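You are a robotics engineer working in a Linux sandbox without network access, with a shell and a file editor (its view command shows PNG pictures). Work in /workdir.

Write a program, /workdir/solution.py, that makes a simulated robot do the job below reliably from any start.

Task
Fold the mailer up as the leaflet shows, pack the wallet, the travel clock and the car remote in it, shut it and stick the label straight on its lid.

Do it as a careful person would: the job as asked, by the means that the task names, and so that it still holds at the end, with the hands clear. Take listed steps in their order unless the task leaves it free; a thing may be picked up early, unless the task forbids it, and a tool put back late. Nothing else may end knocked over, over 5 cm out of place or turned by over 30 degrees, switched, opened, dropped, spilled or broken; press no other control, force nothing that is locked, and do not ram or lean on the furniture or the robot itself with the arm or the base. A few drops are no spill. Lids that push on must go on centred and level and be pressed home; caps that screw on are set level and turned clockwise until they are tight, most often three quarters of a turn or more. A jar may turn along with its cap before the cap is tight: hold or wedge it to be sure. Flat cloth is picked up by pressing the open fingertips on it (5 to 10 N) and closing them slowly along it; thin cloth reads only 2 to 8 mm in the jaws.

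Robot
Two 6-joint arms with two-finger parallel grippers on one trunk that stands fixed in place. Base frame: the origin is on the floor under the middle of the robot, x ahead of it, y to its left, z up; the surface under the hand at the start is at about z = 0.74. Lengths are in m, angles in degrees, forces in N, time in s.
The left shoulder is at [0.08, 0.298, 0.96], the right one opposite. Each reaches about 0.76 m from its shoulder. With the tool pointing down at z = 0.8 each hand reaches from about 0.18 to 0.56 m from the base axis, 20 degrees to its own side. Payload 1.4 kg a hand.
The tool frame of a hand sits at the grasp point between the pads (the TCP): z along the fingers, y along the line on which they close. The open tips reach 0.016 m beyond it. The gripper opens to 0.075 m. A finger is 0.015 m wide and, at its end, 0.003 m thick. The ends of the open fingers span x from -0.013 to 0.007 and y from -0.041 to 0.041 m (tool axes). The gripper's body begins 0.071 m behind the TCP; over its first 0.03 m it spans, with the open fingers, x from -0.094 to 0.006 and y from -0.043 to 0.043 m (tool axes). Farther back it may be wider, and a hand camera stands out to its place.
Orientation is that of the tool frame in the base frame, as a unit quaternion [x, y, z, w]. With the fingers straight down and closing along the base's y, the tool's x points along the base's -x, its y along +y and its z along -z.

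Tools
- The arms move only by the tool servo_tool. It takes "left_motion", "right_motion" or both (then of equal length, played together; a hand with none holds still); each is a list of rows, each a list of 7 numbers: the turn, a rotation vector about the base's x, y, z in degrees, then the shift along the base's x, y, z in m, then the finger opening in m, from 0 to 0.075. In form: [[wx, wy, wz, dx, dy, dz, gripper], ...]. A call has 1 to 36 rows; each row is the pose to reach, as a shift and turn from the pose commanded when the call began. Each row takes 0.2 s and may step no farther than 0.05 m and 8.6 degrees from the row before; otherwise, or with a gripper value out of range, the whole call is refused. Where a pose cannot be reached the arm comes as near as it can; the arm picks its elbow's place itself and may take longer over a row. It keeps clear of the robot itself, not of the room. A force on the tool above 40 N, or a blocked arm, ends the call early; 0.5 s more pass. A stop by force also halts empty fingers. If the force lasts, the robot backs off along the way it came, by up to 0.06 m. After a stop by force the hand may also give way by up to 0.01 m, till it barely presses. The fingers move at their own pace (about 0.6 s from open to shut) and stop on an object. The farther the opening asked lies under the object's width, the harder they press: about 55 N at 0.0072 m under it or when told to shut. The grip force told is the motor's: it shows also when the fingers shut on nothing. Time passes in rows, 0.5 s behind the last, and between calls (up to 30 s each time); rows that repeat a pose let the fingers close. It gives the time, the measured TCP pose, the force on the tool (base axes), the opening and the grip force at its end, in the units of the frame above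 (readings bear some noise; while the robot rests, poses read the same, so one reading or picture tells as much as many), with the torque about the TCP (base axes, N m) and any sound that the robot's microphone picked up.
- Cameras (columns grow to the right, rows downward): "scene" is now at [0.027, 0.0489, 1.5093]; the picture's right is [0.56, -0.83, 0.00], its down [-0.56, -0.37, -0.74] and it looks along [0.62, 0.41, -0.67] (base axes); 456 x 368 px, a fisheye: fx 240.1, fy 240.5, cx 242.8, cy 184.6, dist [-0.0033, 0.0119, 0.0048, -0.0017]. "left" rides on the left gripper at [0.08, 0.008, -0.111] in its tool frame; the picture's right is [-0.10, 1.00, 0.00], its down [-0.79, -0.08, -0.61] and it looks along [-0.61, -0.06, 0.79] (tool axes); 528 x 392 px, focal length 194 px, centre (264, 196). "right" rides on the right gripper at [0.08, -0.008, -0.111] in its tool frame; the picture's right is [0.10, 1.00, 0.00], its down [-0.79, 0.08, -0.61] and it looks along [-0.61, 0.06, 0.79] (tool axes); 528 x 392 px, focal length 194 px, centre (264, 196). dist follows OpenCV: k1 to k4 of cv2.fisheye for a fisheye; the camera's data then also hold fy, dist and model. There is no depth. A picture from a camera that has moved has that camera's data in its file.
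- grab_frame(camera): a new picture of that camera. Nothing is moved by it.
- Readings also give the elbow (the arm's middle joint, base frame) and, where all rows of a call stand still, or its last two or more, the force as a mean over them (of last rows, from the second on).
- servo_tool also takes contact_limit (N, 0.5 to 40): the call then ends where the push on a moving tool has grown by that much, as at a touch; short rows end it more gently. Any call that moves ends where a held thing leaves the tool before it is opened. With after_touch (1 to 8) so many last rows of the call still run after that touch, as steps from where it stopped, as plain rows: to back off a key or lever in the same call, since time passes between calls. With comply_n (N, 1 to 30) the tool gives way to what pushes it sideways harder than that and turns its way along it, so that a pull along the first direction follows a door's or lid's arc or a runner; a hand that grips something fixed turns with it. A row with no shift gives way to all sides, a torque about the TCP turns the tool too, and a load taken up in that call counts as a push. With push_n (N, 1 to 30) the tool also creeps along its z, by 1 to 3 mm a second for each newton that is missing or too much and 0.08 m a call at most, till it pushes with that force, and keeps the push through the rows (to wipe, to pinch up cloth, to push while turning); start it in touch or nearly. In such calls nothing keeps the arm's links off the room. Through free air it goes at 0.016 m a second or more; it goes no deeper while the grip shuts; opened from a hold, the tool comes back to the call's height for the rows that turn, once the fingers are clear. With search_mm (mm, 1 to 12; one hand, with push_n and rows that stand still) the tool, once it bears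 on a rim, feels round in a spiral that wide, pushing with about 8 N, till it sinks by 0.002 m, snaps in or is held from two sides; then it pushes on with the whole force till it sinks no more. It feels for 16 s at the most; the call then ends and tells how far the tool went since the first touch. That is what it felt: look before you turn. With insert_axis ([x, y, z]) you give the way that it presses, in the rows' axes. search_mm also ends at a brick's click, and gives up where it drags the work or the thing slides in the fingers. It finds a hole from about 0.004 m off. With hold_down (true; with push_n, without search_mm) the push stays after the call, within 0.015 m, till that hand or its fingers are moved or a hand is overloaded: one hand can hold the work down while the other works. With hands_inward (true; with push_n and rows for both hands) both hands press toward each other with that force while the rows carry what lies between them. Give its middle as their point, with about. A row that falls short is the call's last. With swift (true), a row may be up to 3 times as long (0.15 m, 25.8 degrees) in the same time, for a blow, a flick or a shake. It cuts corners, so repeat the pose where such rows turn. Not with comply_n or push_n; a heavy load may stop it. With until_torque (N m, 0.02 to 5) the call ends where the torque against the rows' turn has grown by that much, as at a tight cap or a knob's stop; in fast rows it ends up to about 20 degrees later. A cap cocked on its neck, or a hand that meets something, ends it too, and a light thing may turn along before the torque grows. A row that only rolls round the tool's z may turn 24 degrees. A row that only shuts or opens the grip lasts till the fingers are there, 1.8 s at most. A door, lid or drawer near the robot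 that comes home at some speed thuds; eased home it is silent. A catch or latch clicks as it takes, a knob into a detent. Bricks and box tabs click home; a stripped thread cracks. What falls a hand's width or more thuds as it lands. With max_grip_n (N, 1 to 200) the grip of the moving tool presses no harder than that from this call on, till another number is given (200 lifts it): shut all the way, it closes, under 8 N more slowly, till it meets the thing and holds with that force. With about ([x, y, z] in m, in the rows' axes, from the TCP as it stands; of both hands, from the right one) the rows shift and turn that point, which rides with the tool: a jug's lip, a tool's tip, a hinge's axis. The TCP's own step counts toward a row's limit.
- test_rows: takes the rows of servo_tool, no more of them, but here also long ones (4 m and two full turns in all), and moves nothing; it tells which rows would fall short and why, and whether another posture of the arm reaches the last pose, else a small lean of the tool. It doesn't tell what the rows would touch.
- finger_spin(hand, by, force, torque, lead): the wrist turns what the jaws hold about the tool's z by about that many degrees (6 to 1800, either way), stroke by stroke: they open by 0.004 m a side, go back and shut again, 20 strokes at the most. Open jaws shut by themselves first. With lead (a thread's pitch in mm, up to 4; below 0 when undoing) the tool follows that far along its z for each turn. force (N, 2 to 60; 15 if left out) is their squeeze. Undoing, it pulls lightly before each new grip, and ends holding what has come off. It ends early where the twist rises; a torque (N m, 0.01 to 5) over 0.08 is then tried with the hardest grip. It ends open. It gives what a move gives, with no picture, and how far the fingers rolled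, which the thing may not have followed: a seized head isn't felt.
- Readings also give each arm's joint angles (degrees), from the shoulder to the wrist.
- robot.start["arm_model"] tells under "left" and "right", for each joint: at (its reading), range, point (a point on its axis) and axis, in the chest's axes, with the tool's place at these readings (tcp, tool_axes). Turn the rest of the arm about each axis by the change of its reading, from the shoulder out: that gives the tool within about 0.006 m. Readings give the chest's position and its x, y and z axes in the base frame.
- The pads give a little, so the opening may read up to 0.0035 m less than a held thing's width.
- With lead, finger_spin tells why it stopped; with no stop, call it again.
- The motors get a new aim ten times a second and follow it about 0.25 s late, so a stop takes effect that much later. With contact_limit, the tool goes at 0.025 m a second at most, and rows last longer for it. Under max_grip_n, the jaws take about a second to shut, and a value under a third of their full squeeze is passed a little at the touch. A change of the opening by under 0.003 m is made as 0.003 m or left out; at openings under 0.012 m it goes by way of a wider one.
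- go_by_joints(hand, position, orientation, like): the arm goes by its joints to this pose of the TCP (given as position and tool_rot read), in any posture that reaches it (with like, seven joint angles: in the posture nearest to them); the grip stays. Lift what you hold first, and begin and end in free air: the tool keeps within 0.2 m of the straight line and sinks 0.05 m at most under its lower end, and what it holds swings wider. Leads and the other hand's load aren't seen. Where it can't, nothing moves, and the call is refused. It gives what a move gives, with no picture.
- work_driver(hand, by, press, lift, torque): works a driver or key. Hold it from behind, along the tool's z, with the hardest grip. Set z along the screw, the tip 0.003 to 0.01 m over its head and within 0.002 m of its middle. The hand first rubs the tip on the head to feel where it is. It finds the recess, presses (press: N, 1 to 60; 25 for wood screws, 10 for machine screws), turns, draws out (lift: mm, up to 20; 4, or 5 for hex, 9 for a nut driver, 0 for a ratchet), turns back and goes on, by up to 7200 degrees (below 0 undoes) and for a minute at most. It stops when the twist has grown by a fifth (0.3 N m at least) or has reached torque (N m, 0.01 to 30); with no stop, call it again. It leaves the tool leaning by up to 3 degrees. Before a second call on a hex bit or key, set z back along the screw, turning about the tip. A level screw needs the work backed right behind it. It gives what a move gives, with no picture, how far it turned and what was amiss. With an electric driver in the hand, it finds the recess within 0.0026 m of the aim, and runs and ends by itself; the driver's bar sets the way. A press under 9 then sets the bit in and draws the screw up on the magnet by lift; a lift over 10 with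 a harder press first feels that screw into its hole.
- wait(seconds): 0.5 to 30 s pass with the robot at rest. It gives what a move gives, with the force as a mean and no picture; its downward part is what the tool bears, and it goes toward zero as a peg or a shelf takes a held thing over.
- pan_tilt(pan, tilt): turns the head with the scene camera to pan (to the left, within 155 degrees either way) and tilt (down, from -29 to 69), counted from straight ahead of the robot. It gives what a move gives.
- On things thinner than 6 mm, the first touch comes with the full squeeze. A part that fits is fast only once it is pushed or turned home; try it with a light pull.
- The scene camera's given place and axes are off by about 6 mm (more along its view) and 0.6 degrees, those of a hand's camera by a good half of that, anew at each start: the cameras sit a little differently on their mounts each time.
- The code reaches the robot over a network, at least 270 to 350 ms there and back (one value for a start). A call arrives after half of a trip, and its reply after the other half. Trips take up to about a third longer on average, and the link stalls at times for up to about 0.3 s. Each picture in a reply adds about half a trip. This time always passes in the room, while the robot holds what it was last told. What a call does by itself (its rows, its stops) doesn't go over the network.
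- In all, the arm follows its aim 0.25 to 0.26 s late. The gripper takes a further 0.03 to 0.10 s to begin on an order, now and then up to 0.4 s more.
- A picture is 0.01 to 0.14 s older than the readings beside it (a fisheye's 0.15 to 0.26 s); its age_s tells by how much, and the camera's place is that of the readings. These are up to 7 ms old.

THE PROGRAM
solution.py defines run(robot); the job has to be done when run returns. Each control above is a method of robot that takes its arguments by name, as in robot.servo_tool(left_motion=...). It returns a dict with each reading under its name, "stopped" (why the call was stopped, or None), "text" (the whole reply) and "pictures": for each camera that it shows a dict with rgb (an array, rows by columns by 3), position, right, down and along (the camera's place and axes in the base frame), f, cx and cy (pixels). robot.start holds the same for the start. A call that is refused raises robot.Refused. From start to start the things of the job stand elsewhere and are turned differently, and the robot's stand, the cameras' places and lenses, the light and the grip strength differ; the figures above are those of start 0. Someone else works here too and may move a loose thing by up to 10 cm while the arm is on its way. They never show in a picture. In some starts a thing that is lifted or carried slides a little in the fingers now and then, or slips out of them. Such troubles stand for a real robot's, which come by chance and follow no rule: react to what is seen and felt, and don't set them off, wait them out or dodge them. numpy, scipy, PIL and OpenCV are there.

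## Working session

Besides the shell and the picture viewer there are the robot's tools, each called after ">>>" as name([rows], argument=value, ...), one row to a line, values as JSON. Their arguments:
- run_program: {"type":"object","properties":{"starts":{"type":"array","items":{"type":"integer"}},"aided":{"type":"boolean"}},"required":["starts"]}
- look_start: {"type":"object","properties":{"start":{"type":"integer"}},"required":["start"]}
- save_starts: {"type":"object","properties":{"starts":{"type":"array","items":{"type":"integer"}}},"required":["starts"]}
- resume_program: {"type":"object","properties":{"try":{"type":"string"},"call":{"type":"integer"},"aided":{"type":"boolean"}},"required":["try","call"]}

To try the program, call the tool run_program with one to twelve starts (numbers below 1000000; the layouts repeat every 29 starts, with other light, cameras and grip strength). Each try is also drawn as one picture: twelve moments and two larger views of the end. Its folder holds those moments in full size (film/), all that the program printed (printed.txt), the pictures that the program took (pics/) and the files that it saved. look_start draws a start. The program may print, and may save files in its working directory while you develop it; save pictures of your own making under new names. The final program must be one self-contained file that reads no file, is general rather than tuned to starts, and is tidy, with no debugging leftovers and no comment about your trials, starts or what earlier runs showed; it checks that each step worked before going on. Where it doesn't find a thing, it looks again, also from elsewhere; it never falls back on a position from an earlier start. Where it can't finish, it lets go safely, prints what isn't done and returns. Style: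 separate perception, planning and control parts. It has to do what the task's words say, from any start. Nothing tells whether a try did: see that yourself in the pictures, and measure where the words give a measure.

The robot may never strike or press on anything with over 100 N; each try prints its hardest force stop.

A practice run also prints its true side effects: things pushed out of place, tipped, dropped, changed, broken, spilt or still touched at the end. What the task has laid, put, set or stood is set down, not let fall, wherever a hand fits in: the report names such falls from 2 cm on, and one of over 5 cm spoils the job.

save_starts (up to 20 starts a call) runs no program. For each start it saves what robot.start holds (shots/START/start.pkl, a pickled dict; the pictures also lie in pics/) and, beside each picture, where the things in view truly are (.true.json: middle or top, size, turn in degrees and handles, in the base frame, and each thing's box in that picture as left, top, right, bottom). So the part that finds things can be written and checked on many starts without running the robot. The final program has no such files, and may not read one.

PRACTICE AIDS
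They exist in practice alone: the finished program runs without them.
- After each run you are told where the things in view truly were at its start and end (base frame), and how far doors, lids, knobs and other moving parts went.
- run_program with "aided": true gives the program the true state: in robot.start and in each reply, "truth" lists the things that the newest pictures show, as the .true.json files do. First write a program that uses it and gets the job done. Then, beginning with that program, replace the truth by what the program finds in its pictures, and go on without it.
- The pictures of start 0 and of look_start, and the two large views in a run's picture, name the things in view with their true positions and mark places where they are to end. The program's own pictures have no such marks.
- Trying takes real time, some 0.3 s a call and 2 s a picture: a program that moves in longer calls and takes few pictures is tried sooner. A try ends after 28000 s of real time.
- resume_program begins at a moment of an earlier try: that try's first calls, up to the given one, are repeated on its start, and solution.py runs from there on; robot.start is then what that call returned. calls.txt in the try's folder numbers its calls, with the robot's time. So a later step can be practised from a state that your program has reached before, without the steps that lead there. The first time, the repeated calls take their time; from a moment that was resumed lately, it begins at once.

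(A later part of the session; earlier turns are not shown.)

```bash
cd /workdir; sed -n 441,830p src/3_planning.py
```

```text
def across_lid(point, forward, grip, force, finger=1, lean=25):
    return Aim((0, *point), rot(X, forward) @ stance(0, lean, 90), grip, (0, *force), finger=finger, edge=5, pace=8)


def push_tuck(angle, effort=1., off=0, radius=42):
    """The front finger on the tuck flap, the other behind the lid."""
    c, s = cs(angle)
    point = lid_points(0, angle, radius, 0)[0] + [ramp(angle, [50, 90], [2, 0]), 0] + off * cs(angle)
    force = effort * ramp(angle, [38, 70], [1, 5.5])
    return across_lid(point, ramp(angle, [60, 115], [0, -8]), 75, (-0.8 * force * c, -force * s),
                      lean=ramp(angle, [35, 100], [52, 48]))


def fold_tuck():
    return [push_tuck(15, 0, 20, 85).but(pace=20), push_tuck(38, 0, 15).but(pace=20, dwell=2),
            *sweep(push_tuck, 40, 140, pace=8, dwell=3),
            *sweep(lambda a: push_tuck(a, 0), 130, 80, 10, pace=8), push_tuck(80, 0, 8, 34).but(dwell=2),
            *sweep(lambda a: push_tuck(a, ramp(a, [80, 120], [0, 0.5]), radius=34), 80, 115, pace=8, dwell=2)]


def clasp_lid(lid, wider=0, push=0):
    """The jaws round the V of lid and tuck flap."""
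    on_flap, on_lid = lid_points(lid, 122, 34, 22)
    across = on_lid - on_flap
    return across_lid(on_flap, bearing(*across), np.hypot(*across) + wider,
                      (0.3 * push, -push - ramp(lid, [0, 20], [0, 4])), lean=ramp(lid, [5, 50], [48, 28]))


def push_lid(lid, press, forward=0, grip=60):
    return across_lid(lid_points(lid, 0, 0, 24)[1], forward, grip, (0, -press), finger=-1)


def lower_lid():
    return sweep(clasp_lid, 5, 70, pace=8, dwell=2)


def press_lid_home():
    return [push_lid(70, 4, 20, 38), push_lid(70, 4, 10, 48), push_lid(70, 4),
            *sweep(lambda a: push_lid(a, 6), 75, 90, pace=5),
            push_lid(90, 12).but(dwell=3), push_lid(90, 0), push_lid(90, 0).shifted((0, 0, 50))]


def watch_points():
    """Places beside the mailer from which a hand's camera sees it whole, the best first."""
    places = ((200, 15, 165), (18, 45, 62)), ((210, -40, 190), (30, 35, 45)), ((180, 30, 210), (10, 30, 80))
    return [Aim(point, stance(*angles), 75, pace=30, dwell=2) for point, angles in places]


# ---- The items and the label -----------------------------------------------------------------------------------------

# Where each item lies in the box, and the leads of the fingers with which it can be put there.
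PACKING = {'remote': (np.eye(3), np.array([38, 3, 7.]), (40,)),
           'clock': (np.eye(3), np.array([-28, 3, 7.]), (40,)),
           'wallet': (rot(X, 13) @ rot(Z, -90), np.array([0, 9, 31.]), (20, 10, 28, 0))}
ANY_LEAD = (20, 30, 10, 40, 0, -12, -24)


def grasp(name, forward):
    """The jaws across an item, in its frame."""
    height = ramp(forward, [-24, -6, 12, 40], [9, 5.5, 5.5, 8.5])
    return Aim((0, 0.3 * forward, height), stance(forward), min(ITEM_SIZES[name][0] + 24, 75))


def load_of(name, forward):
    """Spheres in the tool's frame that cover an item in the jaws."""
    (R, p), (width, length, height) = grasp(name, forward).tool, ITEM_SIZES[name]
    middles = np.array([(x * (width / 2 - 10), y * (length / 2 - 10), height / 2)
                        for x in (-1, 0, 1) for y in (-1, -1 / 3, 1 / 3, 1)])
    return np.c_[(middles - p) @ R, np.full(len(middles), 14.)]


def take_up(hold):
    return [hold.drawn_back(70, dwell=2), hold.drawn_back(12), hold.but(pace=4, dwell=1), hold.but(grip=0, dwell=3),
            hold.shifted((0, 0, 35), grip=0)]


def is_gripped(name, width):
    """Whether an opening of the jaws fits an item. The wallet squashes."""
    return -10 < width - ITEM_SIZES[name][0] < 5


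def put_down(hold, width):
    return [hold.shifted((0, 0, 35), grip=0), hold.but(grip=0, pace=7, dwell=2), hold.but(grip=width + 12, dwell=3),
            hold.drawn_back(70, grip=width + 12, pace=15)]


def put_in_box(name, forward):
    R, t, _ = PACKING[name]
    hold, loose = grasp(name, forward).moved(R, t).but(grip=0), ITEM_SIZES[name][0] + 5
    over = hold.shifted((0, -8, 86 - t[2]), pace=15)
    return [over.shifted((0, -70, 25)), over.but(dwell=1), hold.but(pace=8, dwell=2), hold.but(grip=loose, dwell=3),
            over.but(grip=loose, pace=10), over.shifted((0, -70, 25), grip=loose, pace=20)]


def rake(axes, start, end):
    """A fingertip on top of an item draws it over the table."""
    top, way = Aim((*start[:2], 16), axes), np.r_[end[:2] - start[:2], 0]
    pulls = [top.shifted(share * way, force=2 * unit(way) - [0, 0, 5]) for share in np.linspace(0, 1, 11)[1:]]
    return [top.shifted((0, 0, 35)), top, top.but(force=np.array([0, 0, -5.]), dwell=1), *pulls, pulls[-1].but(dwell=1),
            top.shifted(way), top.shifted(way + [0, 0, 40])]


def peel_label(pinch):
    """In the label's frame: the lower finger goes under its free end, the jaws shut and lift it off the feeder."""
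    def at(y, up, grip=0, **timing):
        return Aim((0, y, FEEDER_HEIGHT + up), stance(42, *pinch), grip, finger=np.sign(pinch[1]), **timing)

    return [at(-61, 45, 44, dwell=2), at(-46, -14, 44), at(-36, -14, 36, pace=5), at(-27, -13, 30, pace=4, dwell=2),
            at(-24, -6, 20, dwell=2), at(-21, 1, 12, dwell=2), at(-20, 5, dwell=3),
            at(-16, 25, pace=3), at(-16, 40, pace=3), at(-24, 80, pace=5)]


# The leans and yaws with which the right hand can pinch the label, the best first.
PINCHES = ((0, 90), (24, -90), (18, -90), (-12, 90), (12, 90), (16, -90), (12, -90))
LID_TOP = 74
LABEL_LOAD = np.array([[0, 0, 40, 42.]])


def over_lid(pinch, y, z, grip=0, **timing):
    return Aim((LABEL_SPOT, y, z), stance(58, *pinch), grip, finger=np.sign(pinch[1]), **timing)


def lay_label(pinch):
    at = partial(over_lid, pinch)
    return [at(-9, 160), at(-9, 120, dwell=2), at(-9, 106, pace=3), at(-14, 96, pace=3), at(-18, 86, pace=3),
            at(-19, 80, pace=3, dwell=1)]


def leave_label(pinch):
    at = partial(over_lid, pinch)
    return [at(-19, 80, 8, dwell=3), at(-43, 79, 8, pace=3), at(-70, 110, 8)]


def dab(x, y, press):
    at = Aim((x, y, LID_TOP), stance(0, 35, 90))
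    return [at.shifted((0, 0, 25), pace=15), at, at.but(force=np.array([0., 0, -press]), dwell=2)]


def pin_label():
    return dab(10 - LABEL_SPOT, 26, 8)


def press_label():
    """In the label's frame: dabs all over it, row by row from the end that lies down first."""
    aims = []
    for row, y in enumerate((27, 14, 0, -14, -27)):
        for x in (22, 0, -22)[::(-1) ** row]:
            over, down, pressed = dab(x, y, 10)
            aims += [down.shifted((0, 0, 10)), down, pressed, down, down.shifted((0, 0, 10))]
    return [aims[0].shifted((0, 0, 25)), *aims, over]


# ---- Where the work is done ------------------------------------------------------------------------------------------

USUAL_PLACE = np.array([410., 35, -90])
POSE_WEIGHTS = np.array([1, 1, 4])
Stage = namedtuple('Stage', 'outline rests waypoints')


def both(name, angle):
    return {part(side, name): angle for side in SIDES}


BOXED = {name: 90 for name in PANELS if name not in ('lid', 'tuck', *both('wing', 0))}


def landmarks(aims):
    """A few waypoints that stand for many: the outermost first, till every other one is near one of them."""
    marks = np.array([np.r_[aim.tool[1], 90 * aim.axes.ravel(), 2 * aim.force, aim.grip / 2] for aim in aims])
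    chosen = [np.linalg.norm(marks - marks.mean(0), axis=1).argmax()]
    while (apart := cdist(marks, marks[chosen]).min(1)).max() > 22:
        chosen.append(apart.argmax())
    return [aims[n] for n in chosen]


def work_stages(pinch):
    """For each stage: points on the mailer's edges, the points that the table has to bear and the hands' waypoints."""
    def by(sides, *manoeuvres):
        return [(side, aim.for_side(side)) for aim in landmarks(sum(manoeuvres, [])) for side in sides]

    def stage(folds, rests, waypoints):
        return Stage(edge_points(mailer_shape(folds), 6), np.c_[rectangle(*rests), np.zeros(4)], waypoints)

    base, hold, raised = (-98, 98, -49, 49), hold_inner_wall(47), both('inner', 47)
    front = by(SIDES, hold_front_wall(80))
    stages = {'prise': stage({}, (-256, 256, -47, 47), by(SIDES, hold_far_outer_wall(), prise_inner_wall(), hold)),
              'front': stage(raised, (-95, 95, -66, 120), by(SIDES, hold, tilt_base('front'))),
              'back': stage({**raised, 'front': 35}, (-95, 95, -30, 120), by(SIDES, hold, tilt_base('back'))),
              'walls': stage({**raised, 'front': 30, 'back': 25}, base,
                             front + by(SIDES, hold) + by([RIGHT], hold_inner_wall(47, ANCHORED, 12))
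                             + by([LEFT], push_front_wall(35, 148), push_back_wall(30, 148)))}
    for side in SIDES:
        building = by([side], fold_back_ear(150), fold_front_ear(145), push_lid_back(87, 5), hoist_side(47),
                      roll_side(), press_roll(33, 9), leave_roll())
        stages[NAME[side]] = stage({**raised, 'front': 80, 'back': 80}, base,
                                   front + by([-side], hold_tuck(78, 5, 9)) + building)
    packing = [(side, aim) for name, side in zip(PACKING, (RIGHT, LEFT, LEFT))
               for aim in put_in_box(name, PACKING[name][2][0])]
    shutting = by([RIGHT], crease_tuck(), fold_tuck(), lower_lid(), press_lid_home(), lay_label(pinch),
                  leave_label(pinch))
    stages['pack'] = stage(BOXED, base, front + packing)
    stages['shut'] = stage(BOXED, base, front + by(SIDES, hold_tuck(87, -2), fold_wing(160))
                           + by([LEFT], hold_wing(87), pin_label()) + shutting)
    return stages


class Planner:
    """Chooses where the mailer and the items are to lie, and how they get there."""

    HUB = np.array([[0., 35, 0]])       # the point of the flat blank round which the fingers press to move it

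    def __init__(self, world, hands):
        self.world, self.hands = world, hands
        self.pinch, self.stages, self.places = None, {}, {}

    def room(self, side, aims, obstacles):
        return np.min([room_for(self.hands[side].arm, aim, obstacles) for aim in aims], axis=0)

    def stage_room(self, name, poses):
        stage, furniture = self.stages[name], self.world.furniture()
        room = np.minimum(clearance(to_world(poses, stage.outline), 0, furniture),
                          2 * self.world.inside_table(to_world(poses, stage.rests)).min(1))
        for side, aim in stage.waypoints:
            live = room > 0
            if live.any():
                room[live] = np.minimum(room[live], self.room(side, [aim.placed(poses[live])], furniture))
        return room.clip(max=24)

    def plan_places(self):
        """The mailer stays where it is from stage to stage, as long as that leaves room."""
        label, others = self.world.poses['label'], self.world.furniture(but=('feeder', 'label'))
        rooms = [min(self.room(RIGHT, placed(peel_label(pinch), RIGHT, label), others), 11) for pinch in PINCHES]
        self.pinch = PINCHES[np.argmax(rooms)]
        self.stages = work_stages(self.pinch)
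        grid = np.array(list(itertools.product(range(335, 480, 15), range(-85, 240, 20), range(-114, -65, 8))), float)
        place = USUAL_PLACE
        for name in self.stages:
            if self.stage_room(name, place[None])[0] < 16:
                room = self.stage_room(name, grid)
                if room.max() <= 0:
                    raise Trouble('there is no room to work on the table')
                ways = cdist(grid * POSE_WEIGHTS, [place * POSE_WEIGHTS, USUAL_PLACE * POSE_WEIGHTS]).sum(1)
                place = grid[np.argmax(np.where(room > 0, room - 0.02 * ways, -np.inf))]
            self.places[name] = place

    def is_placed(self, name):
        """Whether the mailer lies near enough to its place for a stage."""
        poses = np.array([self.world.poses['mailer'], self.places[name]])
        here, there = self.stage_room(name, poses)
        return here > max(min(there - 6, 10), 0) and np.linalg.norm(pose_change(*poses) * POSE_WEIGHTS) < 45

    def blank_route(self):
        """Closely spaced poses by which the flat blank gets to its first place."""
        start, furniture, outline = self.world.poses['mailer'], self.world.furniture(), self.stages['prise'].outline

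        def room(poses):
            hub = to_world(poses, self.HUB)[:, 0]
            return np.min([clearance(to_world(poses, outline), 0, furniture), self.world.inside_table(hub) - 50,
                           540 - hub[:, 0], hub[:, 0] - 240, 260 - np.abs(hub[:, 1])], axis=0)

        change, random = pose_change(start, self.places['prise']), np.random.default_rng(0)
        for margin, extra in itertools.product((20, 8), (0, -360 * np.sign(change[2]))):
            goal = start + change + [0, 0, extra]
            samples = start + random.uniform(0, 1, (300, 1)) * (goal - start) + random.normal(0, (70, 70, 15), (300, 3))
            route = find_route(start, goal, samples, room, POSE_WEIGHTS, margin)
            if route is not None:
                return np.vstack([start, *(poses_between(a, b) for a, b in zip(route, route[1:]))])
        raise Trouble('the blank cannot be brought to where it is to be folded')

    def drag_stroke(self, route):
        """Waypoints by which two fingertips take the blank along as much of a route as they can, and its pose then."""
        route = route[np.maximum.accumulate(np.abs(route[:, 2] - route[0, 2])) < 66]
        across = np.r_[cs(-90 - (route[:, 2].min() + route[:, 2].max()) / 2), 0]
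        plans, furniture = {}, self.world.furniture()
        for side in SIDES:
            choices = [drag(side, to_world(route, self.HUB + radius * side * across)[:, 0])
                       for radius in (120, 100, 80)]
            plans[side] = max(choices, key=lambda aims: min(self.room(side, aims, furniture), 10))
        return plans, route[-1]

    def work_space(self, names, route):
        """Spheres that cover what the mailer and the hands take up low over the table in some stages and on a route."""
        clouds = [to_world(self.places[name], self.stages[name].outline) for name in names]
        clouds += [to_world(pose, self.stages['prise'].outline) for pose in route]
        balls = [np.c_[np.vstack(clouds), np.full(sum(map(len, clouds)), 10.)]]
        for name in names:
            for side, aim in self.stages[name].waypoints:
                arm = self.hands[side].arm
                balls.append(np.column_stack(arm.spheres(arm.solve(*aim.placed(self.places[name]).tool), aim.grip)))
        balls = np.vstack(balls)
        balls = balls[balls[:, 2] - balls[:, 3] < 35]
        return balls[:, :3], balls[:, 3]

    def grasps(self, name, pose, leads, obstacles, need=8):
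        """The grasps (side, lead, turn of the item's frame) that have room at a pose of an item, the best first."""
        found = []
        for side, (rank, lead), turn in itertools.product(SIDES, enumerate(leads), (0, 180)):
            room = self.room(side, take_up(grasp(name, lead).placed(pose + [0, 0, turn])), obstacles)
            if room > need:
                facing = cs(pose[2] + turn + 90) @ unit(pose[:2] - self.hands[side].arm.base[:2])
                found.append((min(room, 25) - rank + 6 * facing - side * pose[1] / 40, side, lead, turn))
        return [choice[1:] for choice in sorted(found, reverse=True)]

    def resting_poses(self, name, side, lead):
        """Where a grasp can leave an item within reach of the grasp that packs it, or else of one more like that."""
        world, base, outline = self.world, self.hands[side].arm.base, edge_points(SHAPES[name], 4)
        spots = itertools.product(range(220, 600, 25), -side * np.arange(100, 700, 25), (0, -30, 30))
        poses = np.array([(x, y, bearing(x - base[0], y - base[1]) - 90 + twist) for x, y, twist in spots])
        others, box = world.obstacles(but=(name, 'mailer')), moved(mailer_shape(BOXED), *frame(self.places['pack']))
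        room = np.min([self.room(side, take_up(grasp(name, lead).placed(poses)), world.obstacles(but=(name,))),
                       clearance(to_world(poses, outline), 0, others) - 30, world.inside_table(poses) - 60], axis=0)
        poses = poses[(room > 10) & (np.linalg.norm(poses[:, :2] - world.poses[name][:2], axis=1) > 25)]
        for later in (PACKING[name][2][0], 10, -12) if len(poses) else ():
            again = [aim for twist in (-14, 14) for aim in take_up(grasp(name, later).placed(poses + [0, 0, twist]))]
            if (handy := self.room(side, again, others + box) > 18).any():
                return poses[handy]
        return poses

    def resting_place(self, name, side, lead, turn, space):
        """The nearest resting pose, out of the way if it can be; where there is none, the one that the item had."""
        start, poses = self.world.poses[name] + [0, 0, turn], self.resting_poses(name, side, lead)
        poses = poses[np.argsort(np.linalg.norm(pose_change(start, poses) * [1, 1, 0.7], axis=1))]
        blank = edge_points(self.world.shape('mailer'), 2), 0
        for balls, margin in ((space, 45), (space, 22), (blank, 20)):
            for pose in poses:
                if clearance(*balls, self.world.shape(name, pose)) > margin:
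                    return pose
        return start

    def raking(self, name):
        """The hand and its axes that draw an item to where the jaws can take it, or else nearer, and its pose then."""
        start, obstacles = self.world.poses[name], self.world.obstacles(but=(name,))
        side = min(SIDES, key=lambda side: np.linalg.norm(start[:2] - self.hands[side].arm.base[:2]))
        heading = bearing(*(start[:2] - self.hands[side].arm.base[:2]))
        slants = [stance(lead, 0, side * yaw, heading - 90 + side * swing)
                  for lead in (15, 0, 30, -15, 42, -28, 52, 58, 62) for yaw in (0, -90, 90) for swing in (0, -12, -24)]
        slants = [axes for axes in slants if is_off_table(rake(axes, start, start)[1])]
        part_way, swerves = None, (0, -12, 12, -25, 25, -50, 50, -90, 90, 180)
        for margin, distance, swerve in itertools.product((10, -20), range(70, 350, 35), swerves):
            end = start - np.r_[distance * cs(heading + swerve), 0]
            way = to_world(poses_between(start, end)[1:], edge_points(SHAPES[name], 4))
            if clearance(way, 0, obstacles).min() < margin or self.world.inside_table(end) < 60:
                continue
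            room = self.room(side, rake(np.array(slants), start, end), obstacles).clip(max=18)
            if room.max() > 5 and self.grasps(name, end, ANY_LEAD, obstacles, 14):
                return side, slants[room.argmax()], end
            if room.max() > 5 and margin > 0 and abs(swerve) < 30 and distance < 150:
                part_way = side, slants[room.argmax()], end
        if part_way is None:
            raise Trouble(f'the {name} is out of reach')
        return part_way

    def calibration_views(self, side, count=8):
        """Views of the flat blank that between them tell most about an arm's errors, in a handy order."""
        arm, random = self.hands[side].arm, np.random.default_rng(1)
        spots = to_world(self.world.poses['mailer'], random.uniform((-70, -30, 0), (70, 110, 0), (600, 3)))
        forward, lean, yaw, height = random.uniform((-20, -25, -60, 130), (45, 50, 130, 230), (600, 4)).T
        axes = stance(forward, side * lean, side * yaw, -90)
        sight = axes @ [-0.2, 0, 0.98]
        points = spots + sight * (height / sight[:, 2])[:, None] - axes @ [50, 0, 0]
        views = [Aim((*point[:2], z), R, 75, depth=16, dwell=2) for point, z, R in zip(points, height, axes)]
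        batch = views[0].but(point=np.array([view.point for view in views]), axes=axes)
        usable = np.flatnonzero((self.room(side, [batch], self.world.obstacles()) > 25) & (sight[:, 2] < -0.6))
        q = arm.solve(*batch.tool)
        R, p = arm.camera(q[usable])
        nudged = [Arm(side, errors) for errors in np.diag(Calibration.ARM_SPREAD)]
        slopes = np.stack([np.hstack([5 * turn_between(R, R1), p1 - p])
                           for R1, p1 in (other.camera(q[usable] + other.offsets) for other in nudged)], -1)
        gains, known, chosen = np.swapaxes(slopes, 1, 2) @ slopes, np.eye(18), []
        for _ in range(min(count, len(usable))):
            best = np.linalg.slogdet(known + gains)[1].argmax()
            known, gains[best] = known + gains[best], 0
            chosen.append(usable[best])
        tour = [min(chosen, key=lambda n: sight[n, 2])] if chosen else []
        while len(tour) < len(chosen):
            tour.append(min((n for n in chosen if n not in tour), key=lambda n: np.abs(q[n] - q[tour[-1]]).max()))
        return [views[n] for n in tour]

    def watch_point(self, side):
        pose, obstacles = self.world.poses['mailer'], self.world.obstacles()
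        pose = np.r_[pose[:2], np.clip(wrap(pose[2] + 90), -15, 15) - 90]
        free = (aim for aim in placed(watch_points(), side, pose) if self.room(side, [aim], obstacles) > 12)
        return next(free, parked(side))
```

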